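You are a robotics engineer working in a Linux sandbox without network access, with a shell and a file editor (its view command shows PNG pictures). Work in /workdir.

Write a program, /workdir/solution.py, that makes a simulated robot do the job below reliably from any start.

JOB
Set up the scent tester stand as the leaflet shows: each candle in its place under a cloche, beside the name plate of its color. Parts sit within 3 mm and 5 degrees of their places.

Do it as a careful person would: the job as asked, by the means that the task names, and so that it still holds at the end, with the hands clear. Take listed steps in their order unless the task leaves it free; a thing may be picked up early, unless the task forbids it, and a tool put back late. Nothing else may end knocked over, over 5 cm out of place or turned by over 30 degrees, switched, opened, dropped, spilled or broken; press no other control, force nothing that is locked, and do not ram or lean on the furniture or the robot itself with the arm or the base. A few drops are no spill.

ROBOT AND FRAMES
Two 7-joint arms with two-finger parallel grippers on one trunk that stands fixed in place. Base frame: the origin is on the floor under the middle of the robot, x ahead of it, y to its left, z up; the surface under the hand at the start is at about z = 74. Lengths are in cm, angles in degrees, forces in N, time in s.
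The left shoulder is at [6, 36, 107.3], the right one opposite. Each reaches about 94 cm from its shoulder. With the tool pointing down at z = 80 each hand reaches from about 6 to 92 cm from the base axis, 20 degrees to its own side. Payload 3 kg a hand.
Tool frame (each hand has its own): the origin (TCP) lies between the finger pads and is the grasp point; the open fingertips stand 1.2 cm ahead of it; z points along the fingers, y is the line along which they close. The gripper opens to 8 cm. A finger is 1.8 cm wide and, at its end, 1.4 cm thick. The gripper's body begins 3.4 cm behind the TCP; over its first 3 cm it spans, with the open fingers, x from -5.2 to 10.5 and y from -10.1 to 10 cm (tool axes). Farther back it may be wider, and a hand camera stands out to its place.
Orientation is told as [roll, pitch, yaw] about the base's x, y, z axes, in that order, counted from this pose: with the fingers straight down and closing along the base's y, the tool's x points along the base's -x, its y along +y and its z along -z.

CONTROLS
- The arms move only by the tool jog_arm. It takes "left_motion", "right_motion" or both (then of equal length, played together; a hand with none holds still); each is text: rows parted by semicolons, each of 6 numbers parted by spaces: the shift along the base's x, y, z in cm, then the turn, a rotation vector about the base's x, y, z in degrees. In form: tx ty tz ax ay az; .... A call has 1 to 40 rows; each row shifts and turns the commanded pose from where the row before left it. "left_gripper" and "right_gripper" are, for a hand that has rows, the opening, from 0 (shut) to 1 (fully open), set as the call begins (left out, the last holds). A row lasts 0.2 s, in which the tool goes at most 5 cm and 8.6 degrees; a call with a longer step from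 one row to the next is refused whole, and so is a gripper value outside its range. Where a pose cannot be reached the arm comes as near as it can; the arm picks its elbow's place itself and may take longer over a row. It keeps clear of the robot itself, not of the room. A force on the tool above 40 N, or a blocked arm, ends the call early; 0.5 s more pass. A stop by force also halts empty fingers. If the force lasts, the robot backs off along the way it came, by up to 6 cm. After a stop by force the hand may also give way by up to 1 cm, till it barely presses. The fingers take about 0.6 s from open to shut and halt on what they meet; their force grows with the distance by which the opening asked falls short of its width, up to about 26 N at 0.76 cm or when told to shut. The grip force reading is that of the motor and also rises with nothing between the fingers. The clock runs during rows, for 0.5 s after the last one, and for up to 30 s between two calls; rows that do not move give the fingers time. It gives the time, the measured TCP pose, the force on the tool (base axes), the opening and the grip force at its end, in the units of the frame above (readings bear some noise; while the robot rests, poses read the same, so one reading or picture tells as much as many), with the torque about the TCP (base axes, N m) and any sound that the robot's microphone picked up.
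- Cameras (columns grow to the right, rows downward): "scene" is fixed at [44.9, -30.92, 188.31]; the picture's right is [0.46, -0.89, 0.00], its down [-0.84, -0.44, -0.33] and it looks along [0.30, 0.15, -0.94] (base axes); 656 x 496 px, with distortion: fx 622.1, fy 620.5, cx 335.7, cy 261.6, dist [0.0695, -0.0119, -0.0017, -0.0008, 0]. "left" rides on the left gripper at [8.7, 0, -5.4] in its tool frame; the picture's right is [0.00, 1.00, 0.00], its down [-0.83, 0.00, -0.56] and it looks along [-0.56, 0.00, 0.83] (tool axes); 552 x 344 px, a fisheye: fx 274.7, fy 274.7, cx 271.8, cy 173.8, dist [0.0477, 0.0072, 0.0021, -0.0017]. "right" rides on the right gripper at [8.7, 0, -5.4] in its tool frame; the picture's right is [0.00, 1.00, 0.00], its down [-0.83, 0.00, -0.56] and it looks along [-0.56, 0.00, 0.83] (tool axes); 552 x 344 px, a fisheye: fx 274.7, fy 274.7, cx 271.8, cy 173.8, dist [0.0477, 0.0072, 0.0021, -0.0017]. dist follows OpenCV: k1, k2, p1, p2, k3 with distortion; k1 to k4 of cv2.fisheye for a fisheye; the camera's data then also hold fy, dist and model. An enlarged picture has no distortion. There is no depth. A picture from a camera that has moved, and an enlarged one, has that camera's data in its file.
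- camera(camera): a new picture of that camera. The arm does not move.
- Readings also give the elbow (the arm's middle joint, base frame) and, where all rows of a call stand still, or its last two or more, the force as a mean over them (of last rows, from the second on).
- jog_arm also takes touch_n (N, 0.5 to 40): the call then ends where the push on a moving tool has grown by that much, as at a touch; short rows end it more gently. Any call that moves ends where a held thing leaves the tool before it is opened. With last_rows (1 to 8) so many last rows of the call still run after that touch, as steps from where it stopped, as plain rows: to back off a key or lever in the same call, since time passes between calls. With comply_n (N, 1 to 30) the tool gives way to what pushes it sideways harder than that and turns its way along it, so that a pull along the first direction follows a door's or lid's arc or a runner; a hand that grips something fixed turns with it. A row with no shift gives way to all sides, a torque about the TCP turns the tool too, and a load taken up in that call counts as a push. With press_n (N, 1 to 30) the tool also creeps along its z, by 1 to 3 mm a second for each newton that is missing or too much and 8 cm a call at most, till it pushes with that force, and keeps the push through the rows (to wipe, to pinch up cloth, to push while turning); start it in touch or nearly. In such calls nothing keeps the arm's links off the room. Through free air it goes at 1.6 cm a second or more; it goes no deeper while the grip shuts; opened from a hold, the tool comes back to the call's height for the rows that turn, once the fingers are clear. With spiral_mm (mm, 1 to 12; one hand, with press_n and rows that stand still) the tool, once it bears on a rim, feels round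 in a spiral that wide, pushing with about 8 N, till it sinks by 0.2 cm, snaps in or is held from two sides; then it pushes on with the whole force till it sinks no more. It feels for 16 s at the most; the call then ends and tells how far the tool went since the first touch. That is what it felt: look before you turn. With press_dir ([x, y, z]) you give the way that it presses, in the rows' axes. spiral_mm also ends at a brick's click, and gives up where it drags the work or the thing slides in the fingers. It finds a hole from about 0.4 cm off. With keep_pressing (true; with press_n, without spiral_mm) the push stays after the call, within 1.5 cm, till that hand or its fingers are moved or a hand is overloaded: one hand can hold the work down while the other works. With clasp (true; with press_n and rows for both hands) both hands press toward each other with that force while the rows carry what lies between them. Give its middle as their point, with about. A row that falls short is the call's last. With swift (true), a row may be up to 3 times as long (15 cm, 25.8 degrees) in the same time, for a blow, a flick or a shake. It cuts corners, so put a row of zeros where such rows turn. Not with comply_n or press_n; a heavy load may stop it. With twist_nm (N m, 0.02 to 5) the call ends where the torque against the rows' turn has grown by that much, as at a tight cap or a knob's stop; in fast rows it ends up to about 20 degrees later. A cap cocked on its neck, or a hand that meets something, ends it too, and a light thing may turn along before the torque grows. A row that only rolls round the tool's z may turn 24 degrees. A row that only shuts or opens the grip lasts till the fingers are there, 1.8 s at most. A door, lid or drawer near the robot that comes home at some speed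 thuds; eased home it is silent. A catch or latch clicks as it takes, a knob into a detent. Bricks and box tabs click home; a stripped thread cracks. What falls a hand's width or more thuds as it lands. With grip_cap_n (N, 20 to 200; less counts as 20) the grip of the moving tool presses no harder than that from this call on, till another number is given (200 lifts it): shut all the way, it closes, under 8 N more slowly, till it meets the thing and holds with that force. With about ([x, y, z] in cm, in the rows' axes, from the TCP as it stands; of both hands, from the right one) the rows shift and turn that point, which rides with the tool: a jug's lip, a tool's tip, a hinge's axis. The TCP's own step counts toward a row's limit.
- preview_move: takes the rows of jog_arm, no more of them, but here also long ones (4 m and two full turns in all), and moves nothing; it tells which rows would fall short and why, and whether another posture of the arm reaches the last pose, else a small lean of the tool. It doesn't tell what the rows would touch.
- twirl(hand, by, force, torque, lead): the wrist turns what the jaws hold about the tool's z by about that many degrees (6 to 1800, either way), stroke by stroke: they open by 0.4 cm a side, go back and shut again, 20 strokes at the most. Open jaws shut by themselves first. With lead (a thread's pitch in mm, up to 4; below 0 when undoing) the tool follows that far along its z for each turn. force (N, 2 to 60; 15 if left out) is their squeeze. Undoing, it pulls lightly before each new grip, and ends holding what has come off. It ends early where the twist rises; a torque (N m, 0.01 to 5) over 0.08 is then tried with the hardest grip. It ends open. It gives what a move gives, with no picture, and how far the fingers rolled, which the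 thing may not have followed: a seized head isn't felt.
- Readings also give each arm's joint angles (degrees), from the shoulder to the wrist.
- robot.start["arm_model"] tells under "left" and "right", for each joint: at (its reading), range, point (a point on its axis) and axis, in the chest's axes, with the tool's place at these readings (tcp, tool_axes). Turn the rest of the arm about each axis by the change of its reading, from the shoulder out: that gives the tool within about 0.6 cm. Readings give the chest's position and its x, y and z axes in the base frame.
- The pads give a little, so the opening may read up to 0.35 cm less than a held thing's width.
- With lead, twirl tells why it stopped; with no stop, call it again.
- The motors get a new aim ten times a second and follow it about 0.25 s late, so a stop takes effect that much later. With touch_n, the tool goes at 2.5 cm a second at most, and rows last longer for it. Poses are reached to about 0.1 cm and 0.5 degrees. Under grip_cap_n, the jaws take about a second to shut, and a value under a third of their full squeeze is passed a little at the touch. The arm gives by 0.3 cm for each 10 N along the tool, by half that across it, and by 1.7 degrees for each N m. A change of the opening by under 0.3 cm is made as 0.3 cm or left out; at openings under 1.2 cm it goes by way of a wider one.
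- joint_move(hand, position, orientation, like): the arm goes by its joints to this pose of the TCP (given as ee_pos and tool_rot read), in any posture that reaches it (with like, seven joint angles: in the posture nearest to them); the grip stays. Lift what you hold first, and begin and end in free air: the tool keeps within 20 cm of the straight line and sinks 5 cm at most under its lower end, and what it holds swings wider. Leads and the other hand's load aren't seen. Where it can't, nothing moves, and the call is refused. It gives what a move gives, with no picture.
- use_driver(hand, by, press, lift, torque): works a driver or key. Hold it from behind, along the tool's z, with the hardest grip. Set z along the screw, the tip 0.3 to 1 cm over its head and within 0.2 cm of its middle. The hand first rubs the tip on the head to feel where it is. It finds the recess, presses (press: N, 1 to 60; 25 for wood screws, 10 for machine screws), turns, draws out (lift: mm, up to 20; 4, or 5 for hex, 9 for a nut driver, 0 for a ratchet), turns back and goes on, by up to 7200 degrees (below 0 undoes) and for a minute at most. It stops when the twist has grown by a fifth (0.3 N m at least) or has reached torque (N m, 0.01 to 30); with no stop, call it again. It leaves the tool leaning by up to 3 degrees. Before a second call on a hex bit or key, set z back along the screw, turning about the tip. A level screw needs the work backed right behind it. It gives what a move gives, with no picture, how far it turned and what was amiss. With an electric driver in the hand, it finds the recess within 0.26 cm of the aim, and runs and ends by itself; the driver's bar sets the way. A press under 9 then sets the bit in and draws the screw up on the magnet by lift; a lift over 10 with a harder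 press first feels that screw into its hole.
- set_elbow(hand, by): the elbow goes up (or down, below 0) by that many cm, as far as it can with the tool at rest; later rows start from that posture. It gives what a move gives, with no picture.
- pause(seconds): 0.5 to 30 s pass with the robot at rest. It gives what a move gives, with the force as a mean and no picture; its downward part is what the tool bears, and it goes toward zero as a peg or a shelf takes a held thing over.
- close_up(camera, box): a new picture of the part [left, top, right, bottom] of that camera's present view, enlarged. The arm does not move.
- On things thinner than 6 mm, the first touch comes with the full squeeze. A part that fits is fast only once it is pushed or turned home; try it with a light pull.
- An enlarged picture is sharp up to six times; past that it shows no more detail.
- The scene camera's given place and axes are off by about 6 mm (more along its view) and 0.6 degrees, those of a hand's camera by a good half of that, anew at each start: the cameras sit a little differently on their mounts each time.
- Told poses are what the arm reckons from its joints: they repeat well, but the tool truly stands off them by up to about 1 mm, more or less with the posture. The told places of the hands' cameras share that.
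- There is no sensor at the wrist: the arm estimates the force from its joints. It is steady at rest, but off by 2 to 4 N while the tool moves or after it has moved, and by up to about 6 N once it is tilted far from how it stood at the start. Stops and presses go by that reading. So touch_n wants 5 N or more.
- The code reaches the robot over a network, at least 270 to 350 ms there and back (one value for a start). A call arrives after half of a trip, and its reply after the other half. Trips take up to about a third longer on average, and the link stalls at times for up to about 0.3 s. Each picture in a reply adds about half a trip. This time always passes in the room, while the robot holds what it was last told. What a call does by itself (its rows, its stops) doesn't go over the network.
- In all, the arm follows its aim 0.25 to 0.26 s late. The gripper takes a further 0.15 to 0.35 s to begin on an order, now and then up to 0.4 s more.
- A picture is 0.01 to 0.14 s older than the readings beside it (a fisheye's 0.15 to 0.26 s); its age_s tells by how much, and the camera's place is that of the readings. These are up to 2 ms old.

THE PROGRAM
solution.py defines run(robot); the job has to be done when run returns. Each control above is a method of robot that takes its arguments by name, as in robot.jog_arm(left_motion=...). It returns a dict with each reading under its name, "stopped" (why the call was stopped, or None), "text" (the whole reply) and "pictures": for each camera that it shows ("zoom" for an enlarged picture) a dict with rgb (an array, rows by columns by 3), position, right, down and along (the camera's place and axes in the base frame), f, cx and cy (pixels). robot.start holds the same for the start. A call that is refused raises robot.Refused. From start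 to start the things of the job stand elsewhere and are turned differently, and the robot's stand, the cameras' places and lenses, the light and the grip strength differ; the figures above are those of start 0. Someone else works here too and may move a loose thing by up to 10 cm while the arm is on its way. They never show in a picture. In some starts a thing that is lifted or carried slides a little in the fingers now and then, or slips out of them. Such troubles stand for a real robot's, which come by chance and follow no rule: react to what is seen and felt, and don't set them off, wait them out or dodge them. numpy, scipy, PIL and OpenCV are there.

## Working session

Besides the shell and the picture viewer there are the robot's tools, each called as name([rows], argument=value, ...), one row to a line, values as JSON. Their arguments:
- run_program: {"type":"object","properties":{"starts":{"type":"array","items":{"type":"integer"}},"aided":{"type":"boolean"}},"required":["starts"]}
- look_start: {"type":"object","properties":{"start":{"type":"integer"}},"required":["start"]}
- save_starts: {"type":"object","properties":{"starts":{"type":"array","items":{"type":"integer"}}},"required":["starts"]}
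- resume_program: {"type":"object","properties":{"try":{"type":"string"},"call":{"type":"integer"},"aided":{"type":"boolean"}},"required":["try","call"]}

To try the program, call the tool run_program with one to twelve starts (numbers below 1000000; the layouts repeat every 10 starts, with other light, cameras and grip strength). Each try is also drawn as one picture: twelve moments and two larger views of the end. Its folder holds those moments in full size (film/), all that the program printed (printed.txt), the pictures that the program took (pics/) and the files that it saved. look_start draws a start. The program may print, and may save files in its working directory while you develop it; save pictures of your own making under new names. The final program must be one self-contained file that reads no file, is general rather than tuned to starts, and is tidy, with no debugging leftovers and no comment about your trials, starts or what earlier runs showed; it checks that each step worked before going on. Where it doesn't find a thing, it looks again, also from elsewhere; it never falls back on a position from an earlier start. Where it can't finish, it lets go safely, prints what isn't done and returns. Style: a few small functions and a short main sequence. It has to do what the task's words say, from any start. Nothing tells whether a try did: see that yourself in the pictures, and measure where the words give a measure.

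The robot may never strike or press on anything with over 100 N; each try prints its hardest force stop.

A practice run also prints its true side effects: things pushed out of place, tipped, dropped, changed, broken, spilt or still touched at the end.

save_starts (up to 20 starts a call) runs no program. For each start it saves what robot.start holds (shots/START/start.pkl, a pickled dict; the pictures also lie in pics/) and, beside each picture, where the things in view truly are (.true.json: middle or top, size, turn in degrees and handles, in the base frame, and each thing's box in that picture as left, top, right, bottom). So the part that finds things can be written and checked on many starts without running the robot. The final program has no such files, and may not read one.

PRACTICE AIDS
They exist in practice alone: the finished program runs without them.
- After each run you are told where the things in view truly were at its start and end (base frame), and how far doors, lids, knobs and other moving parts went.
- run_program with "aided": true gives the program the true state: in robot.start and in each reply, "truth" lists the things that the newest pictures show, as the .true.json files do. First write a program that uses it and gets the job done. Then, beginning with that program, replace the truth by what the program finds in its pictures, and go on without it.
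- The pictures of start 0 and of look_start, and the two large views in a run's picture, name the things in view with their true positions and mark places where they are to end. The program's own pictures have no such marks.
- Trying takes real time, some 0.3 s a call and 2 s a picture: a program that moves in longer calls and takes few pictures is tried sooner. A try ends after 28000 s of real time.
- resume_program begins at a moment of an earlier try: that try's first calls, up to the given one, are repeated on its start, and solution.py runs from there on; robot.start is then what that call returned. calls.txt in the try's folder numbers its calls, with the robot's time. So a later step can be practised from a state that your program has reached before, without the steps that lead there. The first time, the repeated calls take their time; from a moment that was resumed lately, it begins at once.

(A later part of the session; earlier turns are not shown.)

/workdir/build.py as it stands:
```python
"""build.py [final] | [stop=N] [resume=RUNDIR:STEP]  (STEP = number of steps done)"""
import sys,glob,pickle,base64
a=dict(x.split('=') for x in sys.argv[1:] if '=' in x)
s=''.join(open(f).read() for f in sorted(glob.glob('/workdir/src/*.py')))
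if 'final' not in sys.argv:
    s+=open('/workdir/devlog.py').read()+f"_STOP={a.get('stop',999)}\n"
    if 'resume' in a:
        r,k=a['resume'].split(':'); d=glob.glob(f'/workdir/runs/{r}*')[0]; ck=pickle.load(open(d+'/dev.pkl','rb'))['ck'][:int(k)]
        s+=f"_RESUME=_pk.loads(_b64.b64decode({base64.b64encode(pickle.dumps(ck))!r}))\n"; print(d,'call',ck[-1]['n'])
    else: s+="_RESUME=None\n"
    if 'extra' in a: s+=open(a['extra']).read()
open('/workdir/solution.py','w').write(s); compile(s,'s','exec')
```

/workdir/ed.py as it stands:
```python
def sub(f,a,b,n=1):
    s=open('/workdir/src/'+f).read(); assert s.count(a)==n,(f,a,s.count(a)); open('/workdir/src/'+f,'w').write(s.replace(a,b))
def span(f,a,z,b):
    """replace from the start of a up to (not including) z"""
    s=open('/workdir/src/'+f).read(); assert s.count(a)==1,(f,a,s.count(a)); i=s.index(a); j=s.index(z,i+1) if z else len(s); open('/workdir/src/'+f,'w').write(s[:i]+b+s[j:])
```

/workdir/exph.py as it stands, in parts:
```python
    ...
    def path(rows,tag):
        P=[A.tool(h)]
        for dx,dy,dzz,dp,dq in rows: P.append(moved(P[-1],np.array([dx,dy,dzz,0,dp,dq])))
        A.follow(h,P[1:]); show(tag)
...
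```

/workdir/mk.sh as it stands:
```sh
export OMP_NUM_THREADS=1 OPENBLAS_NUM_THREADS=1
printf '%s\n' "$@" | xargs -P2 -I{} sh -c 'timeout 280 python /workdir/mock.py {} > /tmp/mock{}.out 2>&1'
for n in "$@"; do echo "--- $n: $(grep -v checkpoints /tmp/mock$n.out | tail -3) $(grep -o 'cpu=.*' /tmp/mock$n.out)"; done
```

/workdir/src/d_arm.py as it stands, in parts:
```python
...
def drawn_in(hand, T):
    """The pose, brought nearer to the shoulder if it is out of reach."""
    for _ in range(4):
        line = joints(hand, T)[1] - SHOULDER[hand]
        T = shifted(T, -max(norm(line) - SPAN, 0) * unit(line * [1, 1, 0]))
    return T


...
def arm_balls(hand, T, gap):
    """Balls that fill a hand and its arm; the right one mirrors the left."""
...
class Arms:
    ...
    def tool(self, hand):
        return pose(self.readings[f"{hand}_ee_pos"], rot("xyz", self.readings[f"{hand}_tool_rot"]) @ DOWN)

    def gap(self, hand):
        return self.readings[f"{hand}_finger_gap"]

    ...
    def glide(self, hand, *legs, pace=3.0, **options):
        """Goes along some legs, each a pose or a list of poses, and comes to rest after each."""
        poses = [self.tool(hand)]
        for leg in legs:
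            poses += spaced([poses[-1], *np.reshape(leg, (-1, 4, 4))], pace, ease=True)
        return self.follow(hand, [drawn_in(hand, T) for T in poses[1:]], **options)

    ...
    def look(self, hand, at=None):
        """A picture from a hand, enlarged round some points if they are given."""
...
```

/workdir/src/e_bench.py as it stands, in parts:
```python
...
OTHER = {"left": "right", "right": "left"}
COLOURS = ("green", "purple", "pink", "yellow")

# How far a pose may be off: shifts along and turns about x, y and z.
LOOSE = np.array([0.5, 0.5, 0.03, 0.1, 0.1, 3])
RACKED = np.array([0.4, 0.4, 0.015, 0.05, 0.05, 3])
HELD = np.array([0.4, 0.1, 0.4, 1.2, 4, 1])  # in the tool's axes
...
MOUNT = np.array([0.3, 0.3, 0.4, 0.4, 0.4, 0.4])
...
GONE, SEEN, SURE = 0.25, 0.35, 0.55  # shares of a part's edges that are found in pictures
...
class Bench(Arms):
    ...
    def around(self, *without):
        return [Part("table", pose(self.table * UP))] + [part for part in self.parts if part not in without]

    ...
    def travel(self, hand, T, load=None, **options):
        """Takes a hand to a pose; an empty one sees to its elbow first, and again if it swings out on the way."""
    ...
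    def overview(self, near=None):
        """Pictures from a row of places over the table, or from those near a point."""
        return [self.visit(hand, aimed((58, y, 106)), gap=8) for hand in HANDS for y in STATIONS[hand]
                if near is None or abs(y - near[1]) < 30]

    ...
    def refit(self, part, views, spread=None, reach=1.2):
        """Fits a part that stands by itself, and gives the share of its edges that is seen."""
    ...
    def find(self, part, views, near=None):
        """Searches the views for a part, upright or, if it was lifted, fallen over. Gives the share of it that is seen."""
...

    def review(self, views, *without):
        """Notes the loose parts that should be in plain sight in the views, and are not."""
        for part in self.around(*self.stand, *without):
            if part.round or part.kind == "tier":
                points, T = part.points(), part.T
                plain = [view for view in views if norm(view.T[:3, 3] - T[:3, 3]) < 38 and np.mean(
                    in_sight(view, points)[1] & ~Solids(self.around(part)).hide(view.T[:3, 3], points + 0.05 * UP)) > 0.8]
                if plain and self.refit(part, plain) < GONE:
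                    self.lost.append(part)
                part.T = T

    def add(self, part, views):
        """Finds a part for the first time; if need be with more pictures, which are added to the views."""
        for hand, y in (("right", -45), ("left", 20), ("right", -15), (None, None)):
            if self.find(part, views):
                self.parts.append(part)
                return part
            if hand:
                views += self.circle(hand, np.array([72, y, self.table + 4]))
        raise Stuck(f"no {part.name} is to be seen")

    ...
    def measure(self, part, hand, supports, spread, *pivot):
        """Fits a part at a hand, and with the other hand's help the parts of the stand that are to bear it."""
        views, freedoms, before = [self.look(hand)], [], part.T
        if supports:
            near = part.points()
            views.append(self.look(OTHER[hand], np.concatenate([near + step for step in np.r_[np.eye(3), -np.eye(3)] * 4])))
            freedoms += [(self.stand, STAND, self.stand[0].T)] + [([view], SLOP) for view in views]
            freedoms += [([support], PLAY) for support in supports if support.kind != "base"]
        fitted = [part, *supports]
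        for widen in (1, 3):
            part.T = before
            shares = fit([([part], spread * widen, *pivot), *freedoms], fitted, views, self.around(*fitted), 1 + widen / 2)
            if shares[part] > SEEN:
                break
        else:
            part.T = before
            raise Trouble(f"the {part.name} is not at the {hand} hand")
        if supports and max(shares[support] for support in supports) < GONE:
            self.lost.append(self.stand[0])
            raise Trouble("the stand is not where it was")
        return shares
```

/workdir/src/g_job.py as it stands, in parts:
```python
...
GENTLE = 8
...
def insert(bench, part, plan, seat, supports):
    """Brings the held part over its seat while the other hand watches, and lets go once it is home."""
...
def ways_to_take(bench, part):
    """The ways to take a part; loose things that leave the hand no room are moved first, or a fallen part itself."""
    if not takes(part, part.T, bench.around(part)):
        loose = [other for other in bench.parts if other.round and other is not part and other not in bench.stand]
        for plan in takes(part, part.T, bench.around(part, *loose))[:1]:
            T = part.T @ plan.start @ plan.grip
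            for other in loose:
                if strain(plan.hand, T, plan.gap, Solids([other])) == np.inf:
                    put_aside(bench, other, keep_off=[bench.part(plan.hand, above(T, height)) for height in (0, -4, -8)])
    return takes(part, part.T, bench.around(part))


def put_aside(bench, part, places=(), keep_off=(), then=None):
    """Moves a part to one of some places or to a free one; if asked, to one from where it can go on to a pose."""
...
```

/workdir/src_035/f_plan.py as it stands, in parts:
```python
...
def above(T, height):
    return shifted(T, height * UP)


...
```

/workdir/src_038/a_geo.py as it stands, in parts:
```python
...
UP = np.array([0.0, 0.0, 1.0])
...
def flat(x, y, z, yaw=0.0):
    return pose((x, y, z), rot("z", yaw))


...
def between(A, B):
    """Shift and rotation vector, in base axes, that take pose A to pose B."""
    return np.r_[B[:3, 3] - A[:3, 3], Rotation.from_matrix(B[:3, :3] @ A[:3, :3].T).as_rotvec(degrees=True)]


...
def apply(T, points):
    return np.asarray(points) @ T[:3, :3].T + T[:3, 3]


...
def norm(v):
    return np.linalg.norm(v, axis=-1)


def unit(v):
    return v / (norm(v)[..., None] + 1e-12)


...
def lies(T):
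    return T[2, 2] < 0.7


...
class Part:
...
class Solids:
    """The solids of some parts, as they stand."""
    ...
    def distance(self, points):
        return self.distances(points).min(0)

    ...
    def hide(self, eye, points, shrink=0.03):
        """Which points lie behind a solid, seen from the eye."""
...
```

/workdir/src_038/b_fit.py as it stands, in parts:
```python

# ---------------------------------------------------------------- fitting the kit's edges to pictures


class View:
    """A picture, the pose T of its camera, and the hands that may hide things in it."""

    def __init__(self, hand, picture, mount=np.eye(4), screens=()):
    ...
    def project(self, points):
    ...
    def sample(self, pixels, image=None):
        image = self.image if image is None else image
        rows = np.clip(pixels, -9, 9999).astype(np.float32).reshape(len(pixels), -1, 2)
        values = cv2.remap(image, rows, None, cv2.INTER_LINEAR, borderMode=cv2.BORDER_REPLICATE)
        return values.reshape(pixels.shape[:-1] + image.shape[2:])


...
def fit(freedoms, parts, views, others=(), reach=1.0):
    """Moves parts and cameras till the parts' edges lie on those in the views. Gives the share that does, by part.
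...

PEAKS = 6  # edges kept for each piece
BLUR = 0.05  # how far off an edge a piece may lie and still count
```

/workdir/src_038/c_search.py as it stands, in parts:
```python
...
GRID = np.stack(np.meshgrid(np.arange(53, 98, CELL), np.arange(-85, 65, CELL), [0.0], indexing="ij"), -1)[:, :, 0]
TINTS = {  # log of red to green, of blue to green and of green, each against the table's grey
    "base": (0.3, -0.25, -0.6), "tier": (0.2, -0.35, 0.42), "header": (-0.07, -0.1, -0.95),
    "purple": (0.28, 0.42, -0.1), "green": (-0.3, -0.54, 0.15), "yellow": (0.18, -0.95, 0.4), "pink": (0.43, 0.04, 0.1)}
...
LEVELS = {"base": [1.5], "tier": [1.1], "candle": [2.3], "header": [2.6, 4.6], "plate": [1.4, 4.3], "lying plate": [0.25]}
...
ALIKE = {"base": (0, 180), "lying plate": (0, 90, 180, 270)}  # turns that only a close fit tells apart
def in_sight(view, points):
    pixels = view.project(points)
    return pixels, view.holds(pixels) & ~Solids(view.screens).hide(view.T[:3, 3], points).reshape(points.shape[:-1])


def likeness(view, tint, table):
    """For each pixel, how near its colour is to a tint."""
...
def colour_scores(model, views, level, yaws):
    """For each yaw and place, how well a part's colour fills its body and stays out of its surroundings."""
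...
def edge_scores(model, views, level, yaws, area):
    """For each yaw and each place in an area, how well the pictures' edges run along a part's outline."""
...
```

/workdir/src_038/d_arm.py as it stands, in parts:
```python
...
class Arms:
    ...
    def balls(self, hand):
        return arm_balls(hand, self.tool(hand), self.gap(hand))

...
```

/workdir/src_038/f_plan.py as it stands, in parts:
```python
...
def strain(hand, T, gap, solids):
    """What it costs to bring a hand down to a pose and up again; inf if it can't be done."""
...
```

```bash
cd /workdir; awk 'length>120{print FILENAME":"FNR": "$0}' src/*.py
```

```text
src/b_fit.py:66:     slope = ((view.project(middle[:, None] + 0.01 * np.eye(3)) - view.project(middle)[:, None]) * normal[:, None]).sum(-1)
src/b_fit.py:77:     return middle, sharp * unit(slope), sharp * np.take_along_axis(offset, best, 1), np.take_along_axis(strength, best, 1)
src/c_search.py:11: LEVELS = {"base": [1.5], "tier": [1.1], "candle": [2.3], "header": [2.6, 4.6], "plate": [1.4, 4.3], "lying plate": [0.25]}
src/c_search.py:38:         found += list(view.sample(pixels, likeness(view, TINTS[plate.colour], level))[shown & ~solids.hide(view.T[:3, 3], points)])
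src/c_search.py:53:             away = Solids([Part(model.kind, flat(0, 0, -height, yaw) @ model.T)]).distance(patch).reshape(patch.shape[:2])
src/c_search.py:87:     """The likeliest poses, with scores, of a part that rests like the model on the others at some level, near a point."""
src/c_search.py:92:     scores = colour_scores(model, views, level, yaws) if name in LEVELS else edge_scores(model, views, level, yaws, area)
src/c_search.py:97:             hits += [(flat(*GRID[i, j, :2], level, yaws[k] + turn) @ model.T, scores.max()) for turn in ALIKE.get(name, [0])]
src/e_bench.py:58:         return [*(above(P, max(self.table + 22.5 - min(apply(P, points)[:, 2].min(), P[2, 3] - 2), 0)) for P in ends), T]
src/e_bench.py:61:         """Legs of a way to a pose, straight or round a corner, that keeps a load as low as what stands between allows."""
src/e_bench.py:90:         if not there and (self.readings["stopped"] or not self.glide(hand, T) and norm(between(self.tool(hand), T)[:3]) > 2):
src/e_bench.py:156:         """Searches the views for a part, upright or, if it was lifted, fallen over. Gives the share of it that is seen."""
src/e_bench.py:178:                     lambda: self.find(part, views + self.overview(near), near), lambda: self.find(part, self.overview()))
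src/e_bench.py:194:                     in_sight(view, points)[1] & ~Solids(self.around(part)).hide(view.T[:3, 3], points + 0.05 * UP)) > 0.8]
src/e_bench.py:214:         fit([([base], np.array([0.5, 0.5, 0.2, 0, 0, 1]))] + [(group, MOUNT) for group in mine], [base], views, reach=1.5)
src/e_bench.py:261:             views.append(self.look(OTHER[hand], np.concatenate([near + step for step in np.r_[np.eye(3), -np.eye(3)] * 4])))
src/e_bench.py:267:             shares = fit([([part], spread * widen, *pivot), *freedoms], fitted, views, self.around(*fitted), 1 + widen / 2)
src/f_plan.py:7: Hold = namedtuple("Hold", "yaw width x y tips cost drop pitches", defaults=(0, 0, (0, 10, -10, 18, -18, 25, -25, 30, 35)))
src/g_job.py:5: ENTRY = {"side": 1.1, "tier": 1.4, "header": 3.1, "plate": 0.8, "candle": 0.6, "cloche": 2.5, "cup": 1.0}  # depth of seat
src/g_job.py:63:     there = bench.glide(hand, above(T, 3.5), pace=1.5) and bench.glide(hand, above(T, -0.2 * lies(part.T)), pace=0.4, **touch)
src/g_job.py:81:         return bench.travel(hand, drawn_in(hand, goal @ grip), part) if far else bench.glide(hand, goal @ grip, **options)
src/g_job.py:213:                     put_aside(bench, other, keep_off=[bench.part(plan.hand, above(T, height)) for height in (0, -4, -8)])
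src/g_job.py:275:         if not (bench.glide(hand, above(base.T @ hook, 3)) and bench.glide(hand, base.T @ hook, pace=0.2, touch_n=GENTLE)):
```

```bash
cd /workdir; cat > /tmp/e2.py <<'E'
import sys; sys.path.insert(0,'/workdir')
from ed import *
f='b_fit.py'
sub(f,'''    slope = ((view.project(middle[:, None] + 0.01 * np.eye(3)) - view.project(middle)[:, None]) * normal[:, None]).sum(-1)
''','''    nudged = view.project(middle[:, None] + 0.01 * np.eye(3)) - view.project(middle)[:, None]
    slope = (nudged * normal[:, None]).sum(-1)
''')
sub(f,'''    return middle, sharp * unit(slope), sharp * np.take_along_axis(offset, best, 1), np.take_along_axis(strength, best, 1)
''','''    offset, strength = np.take_along_axis(offset, best, 1), np.take_along_axis(strength, best, 1)
    return middle, sharp * unit(slope), sharp * offset, strength
''')
sub(f,'''

PEAKS = 6  # edges kept for each piece
BLUR = 0.05  # how far off an edge a piece may lie and still count
''','')
sub(f,'''edges to pictures

''','''edges to pictures

PEAKS = 6  # edges kept for each piece
BLUR = 0.05  # how far off an edge a piece may lie and still count

''')
f='c_search.py'
sub(f,'''LEVELS = {"base": [1.5], "tier": [1.1], "candle": [2.3], "header": [2.6, 4.6], "plate": [1.4, 4.3], "lying plate": [0.25]}
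''','''LEVELS = {  # the heights at which these show their colour; other things are found by their outline
    "base": [1.5], "tier": [1.1], "candle": [2.3], "header": [2.6, 4.6], "plate": [1.4, 4.3], "lying plate": [0.25]}
''')
sub(f,'''        found += list(view.sample(pixels, likeness(view, TINTS[plate.colour], level))[shown & ~solids.hide(view.T[:3, 3], points)])
''','''        shown &= ~solids.hide(view.T[:3, 3], points)
        found += list(view.sample(pixels, likeness(view, TINTS[plate.colour], level))[shown])
''')
sub(f,'''            away = Solids([Part(model.kind, flat(0, 0, -height, yaw) @ model.T)]).distance(patch).reshape(patch.shape[:2])
''','''            body = Solids([Part(model.kind, flat(0, 0, -height, yaw) @ model.T)])
            away = body.distance(patch).reshape(patch.shape[:2])
''')
sub(f,'''"""The likeliest poses, with scores, of a part that rests like the model on the others at some level, near a point."""''',
'''"""The likeliest poses, with scores, of a part that rests like the model on the others at some level."""''')
sub(f,'''    scores = colour_scores(model, views, level, yaws) if name in LEVELS else edge_scores(model, views, level, yaws, area)
    scores *= area
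''','''    if name in LEVELS:
        scores = area * colour_scores(model, views, level, yaws)
    else:
        scores = area * edge_scores(model, views, level, yaws, area)
''')
sub(f,'''            hits += [(flat(*GRID[i, j, :2], level, yaws[k] + turn) @ model.T, scores.max()) for turn in ALIKE.get(name, [0])]
''','''            hits += [(flat(*GRID[i, j, :2], level, yaws[k] + turn) @ model.T, scores.max())
                     for turn in ALIKE.get(name, [0])]
''')
f='e_bench.py'
sub(f,'''        return [*(above(P, max(self.table + 22.5 - min(apply(P, points)[:, 2].min(), P[2, 3] - 2), 0)) for P in ends), T]
''','''        lowest = [min(apply(P, points)[:, 2].min(), P[2, 3] - 2) for P in ends]
        return [*(above(P, max(self.table + HEADROOM - z, 0)) for P, z in zip(ends, lowest)), T]
''')
sub(f,'''COLOURS = ("green", "purple", "pink", "yellow")
''','''COLOURS = ("green", "purple", "pink", "yellow")
HEADROOM = 22.5  # the height over the table at which a hand passes everything
''')
sub(f,'''"""Legs of a way to a pose, straight or round a corner, that keeps a load as low as what stands between allows."""''',
'''"""Legs of a way to a pose, straight or round a corner, that keeps a load as low as there is room for."""''')
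sub(f,'''        if not there and (self.readings["stopped"] or not self.glide(hand, T) and norm(between(self.tool(hand), T)[:3]) > 2):
            raise''','''        if not there and not self.readings["stopped"]:
            there = self.glide(hand, T) or norm(between(self.tool(hand), T)[:3]) < 2
        if not there:
            raise''')
sub(f,'''"""Searches the views for a part, upright or, if it was lifted, fallen over. Gives the share of it that is seen."""''',
'''"""Searches the views for a part, upright or, if it was lifted, fallen over. Gives the share that is seen."""''')
sub(f,'''                    lambda: self.find(part, views + self.overview(near), near), lambda: self.find(part, self.overview()))
''','''                    lambda: self.find(part, views + self.overview(near), near),
                    lambda: self.find(part, self.overview()))
''')
span(f,'''    def review(self, views, *without):''','''    def add(self''','''    def in_plain_sight(self, part, view):
        points, eye = part.points(), view.T[:3, 3]
        shown = in_sight(view, points)[1] & ~Solids(self.around(part)).hide(eye, points + 0.05 * UP)
        return norm(eye - part.T[:3, 3]) < 38 and shown.mean() > 0.8

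    def review(self, views, *without):
        """Notes the loose parts that should be in plain sight in the views, and are not."""
        for part in self.around(*self.stand, *without):
            if part.round or part.kind == "tier":
                plain, T = [view for view in views if self.in_plain_sight(part, view)], part.T
                if plain and self.refit(part, plain) < GONE:
                    self.lost.append(part)
                part.T = T

''')
sub(f,'''        fit([([base], np.array([0.5, 0.5, 0.2, 0, 0, 1]))] + [(group, MOUNT) for group in mine], [base], views, reach=1.5)
''','''        fit([([base], FLAT)] + [(group, MOUNT) for group in mine], [base], views, reach=1.5)
''')
sub(f,'''RACKED = ''','''FLAT = np.array([0.5, 0.5, 0.2, 0, 0, 1])
RACKED = ''')
sub(f,'''            near = part.points()
            views.append(self.look(OTHER[hand], np.concatenate([near + step for step in np.r_[np.eye(3), -np.eye(3)] * 4])))
''','''            surroundings = np.concatenate([part.points() + 4 * step for step in np.r_[np.eye(3), -np.eye(3)]])
            views.append(self.look(OTHER[hand], surroundings))
''')
sub(f,'''        views, freedoms, before = [self.look(hand)], [], part.T
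''','''        views, freedoms, before = [self.look(hand)], [], part.T
''')
sub(f,'''        fitted = [part, *supports]
''','''        fitted, others = [part, *supports], self.around(part, *supports)
''')
sub(f,'''fitted, views, self.around(*fitted), 1 + widen / 2)''','''fitted, views, others, 1 + widen / 2)''')
f='f_plan.py'
sub(f,'''Hold = namedtuple("Hold", "yaw width x y tips cost drop pitches", defaults=(0, 0, (0, 10, -10, 18, -18, 25, -25, 30, 35)))
''','''Hold = namedtuple("Hold", "yaw width x y tips cost drop pitches",
                  defaults=(0, 0, (0, 10, -10, 18, -18, 25, -25, 30, 35)))
''')
f='g_job.py'
sub(f,'''ENTRY = {"side": 1.1, "tier": 1.4, "header": 3.1, "plate": 0.8, "candle": 0.6, "cloche": 2.5, "cup": 1.0}  # depth of seat
''','''ENTRY = {  # how far a part goes down once it has met its seat
    "side": 1.1, "tier": 1.4, "header": 3.1, "plate": 0.8, "candle": 0.6, "cloche": 2.5, "cup": 1.0}
''')
sub(f,'''    there = bench.glide(hand, above(T, 3.5), pace=1.5) and bench.glide(hand, above(T, -0.2 * lies(part.T)), pace=0.4, **touch)
''','''    there = (bench.glide(hand, above(T, 3.5), pace=1.5)
             and bench.glide(hand, above(T, -0.2 if lies(part.T) else 0), pace=0.4, **touch))
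''')
sub(f,'''        return bench.travel(hand, drawn_in(hand, goal @ grip), part) if far else bench.glide(hand, goal @ grip, **options)
''','''        if far:
            bench.travel(hand, drawn_in(hand, goal @ grip), part)
        else:
            bench.glide(hand, goal @ grip, **options)
''')
sub(f,'''            T = part.T @ plan.start @ plan.grip
            for other in loose:
                if strain(plan.hand, T, plan.gap, Solids([other])) == np.inf:
                    put_aside(bench, other, keep_off=[bench.part(plan.hand, above(T, height)) for height in (0, -4, -8)])
''','''            T = part.T @ plan.start @ plan.grip
            hands = [bench.part(plan.hand, above(T, height)) for height in (0, -4, -8)]
            for other in loose:
                if strain(plan.hand, T, plan.gap, Solids([other])) == np.inf:
                    put_aside(bench, other, keep_off=hands)
''')
sub(f,'''        if not (bench.glide(hand, above(base.T @ hook, 3)) and bench.glide(hand, base.T @ hook, pace=0.2, touch_n=GENTLE)):
''','''        T = base.T @ hook
        if not (bench.glide(hand, above(T, 3)) and bench.glide(hand, T, pace=0.2, touch_n=GENTLE)):
''')
E
python /tmp/e2.py; awk 'length>120{print FILENAME":"FNR": "$0}' src/*.py; grep -n "carry(" src/g_job.py | grep -v "^[0-9]*: *carry\|def carry"; python build.py && sh mk.sh 0 8
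```

```text
--- 0:        ^^^^^^^
AttributeError: 'Bench' object has no attribute 'balls' 
--- 8:        ^^^^^^^
AttributeError: 'Bench' object has no attribute 'balls' 
```

```bash
cd /workdir; cat mock.py | cut -c1-240
```

```text
"""kinematic mock: python mock.py LAYOUT"""
import sys,glob,pickle,time,os
n=int(sys.argv[1]); os.makedirs(f'/tmp/mock{n}',exist_ok=True); os.chdir(f'/tmp/mock{n}')
for f in sorted(glob.glob('/workdir/src/*.py')): exec(compile(open(f).read(),f,'exec'),globals())
start=pickle.load(open(f'/workdir/shots/{n}/start.pkl','rb'))
ck=pickle.load(open(f'/workdir/runs/013_start10{n}/dev.pkl','rb'))['ck'][0]
class Fake:
    Refused=ValueError
    def __init__(s):
        s.start=start; s.r={k:v for k,v in start.items()}; s.T={h:pose(start[h+'_ee_pos'],rot('xyz',start[h+'_tool_rot'])@DOWN) for h in HANDS}; s.b=None
    def jog_arm(s,**a):
        h='left' if 'left_motion' in a else 'right'; b=s.b; worst=(9,None); wa=9
        if h+'_gripper' in a: s.r[h+'_finger_gap']=max(a[h+'_gripper']*8,getattr(s,'width',0) if a[h+'_gripper']==0 else 0)
        others=[p for p in b.around() if p is not getattr(s,'held',None)]; S=Solids(others); own=[p for p in others for _ in p.shape.solids]
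        ob=b.balls(OTHER[h])[::3]
        for row in a[h+'_motion'].split(';'):
            d=np.array(row.split(),float); assert norm(d[:3])<=5 and norm(d[3:])<=8.6,d
            s.T[h]=moved(s.T[h],d); s.r['t']+=.2
            if norm(d)>.3:
                B=arm_balls(h,s.T[h],s.r[h+'_finger_gap']); r=S.room(B); wa=min(wa,apart(B[::3],ob))
                if r.min()<worst[0]: worst=(r.min(),own[r.argmin()].name,s.T[h][:3,3].round(1))
                if not reaches(h,s.T[h],-.1): print('  !unreach',h,bearing(s.T[h]))
        if worst[0]<0: print('  !near',h,worst)
        if wa<1: print('  !arms',h,round(wa,1),s.T[h][:3,3])
        s.r[h+'_ee_pos']=s.T[h][:3,3]; s.r[h+'_tool_rot']=Rotation.from_matrix(s.T[h][:3,:3]@DOWN).as_euler('xyz',degrees=True); s.r['stopped']=None
        return dict(s.r)
F=Fake()
def survey(b):
    b.parts=[Part(k,T,c) for k,c,T in ck['parts']]; b.stand=[b.parts[0]]; b.table=ck['table']; F.b=b
    for p in b.parts: p.T=flat(*p.T[:2,3],b.table+FOOT.get(p.kind,0),yaw_of(p.T))
    b.kit('header')[0].T[0,3]=90.9
Bench.survey=survey
Bench.look=lambda *a,**k:None
Bench.review=lambda *a,**k:None
Bench.refit=lambda *a,**k:1
Bench.measure=lambda b,part,hand,supports=(),*a,**k:dict.fromkeys([part,*supports],1)
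_pick=pick
def pick(b,part,plan,*a):
    F.held=part; F.width=plan.hold.width; return _pick(b,part,plan,*a)
_near=near
exec(open('/workdir/devlog.py').read()); _STOP=99; _RESUME=None; _D.verbose=False
Bench.refit=lambda *a,**k:1
Bench.measure=lambda b,part,hand,supports=(),*a,**k:dict.fromkeys([part,*supports],1)
near=lambda p,g,*a:True if not (a==(0.2,0.35) or a==(1,) or a==(0.3,)) else _near(p,g,*a)
_judge=lambda r:None
run(F)
def why(part,T,hands=HANDS,holds=None,pitches=(0,10,-10,18,-18,25,-25,30,35),without=()):
    b=F.b; others=b.around(part,*without)+[Part(part.kind,T)]; S=Solids(others); own=[p for p in others for _ in p.shape.solids]
    for hand,hold,pitch in product(hands,holds or HOLDS[part.kind],pitches):
        height = hold.tips + 1.2 * np.cos(np.radians(pitch)) + 0.9 * abs(np.sin(np.radians(pitch)))
        grip, gap = aimed((hold.x, hold.y, height), hold.yaw, pitch), max(hold.width + 0.8, 2); res=[]
        for turn in turns(part):
            P0=T@turn@grip
            if not reaches(hand,P0,.1): continue
            w=[]
            for i,P in enumerate([above(P0,d) for d in (0,1.5,4,8,12)]):
                B=arm_balls(hand,drawn_in(hand,P),gap); D=S.distances(B[:,:3])-B[:,3]; k,j=np.unravel_index(D.argmin(),D.shape)
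                w.append((round(float(D.min()),2),own[k].name,i,apply(inv(P),B[j,:3]).round(1).tolist(),round(float(bearing(P0)[5]))))
            res.append(min(w))
        if res: _print(hand,hold.yaw,hold.tips,pitch,max(res))
if len(sys.argv)>2: b=F.b; base=b.stand[0]; exec(sys.argv[2])
```

```bash
cd /workdir; python - <<'E'
s=open('mock.py').read()
s=s.replace("ob=b.balls(OTHER[h])[::3]","ob=arm_balls(OTHER[h],b.tool(OTHER[h]),b.gap(OTHER[h]))[::3]")
s=s.replace("        others=[p for p in b.around() if p is not getattr(s,'held',None)]","        if h+'_gripper' in a: s.r[h+'_gripper_force']=20*(a[h+'_gripper']==0)\n        others=[p for p in b.around() if p is not getattr(s,'held',None)]")
open('mock.py','w').write(s)
E
sh mk.sh 0 8; grep -h '!' /tmp/mock0/log.txt /tmp/mock8/log.txt | cut -c1-120 | head -20
```

```text
--- 0: The stand is set up. 
--- 8: The stand is set up. 
  !near right (np.float64(-0.3999621217046098), 'base', array([ 62.5, -13.4,  76.2]))
  !near right (np.float64(-0.3999836362905626), 'base', array([70.5, -9.1, 76.3]))
  !near right (np.float64(-0.3999836362905626), 'base', array([ 63.5, -10.5,  76.3]))
  !near right (np.float64(-0.3999836362905626), 'base', array([ 59.8, -13.5,  76.3]))
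  !near right (np.float64(-0.3999836362905626), 'base', array([ 58.2, -18. ,  76.3]))
  !unreach right [ 63.73 -10.17  88.09   0.   -25.    12.19]
  !unreach right [ 64.61 -12.27  88.77   0.   -25.    14.45]
```

```bash
cd /workdir; python build.py; rm -rf src_044; cp -r src src_044
```

```text
(no output)
```

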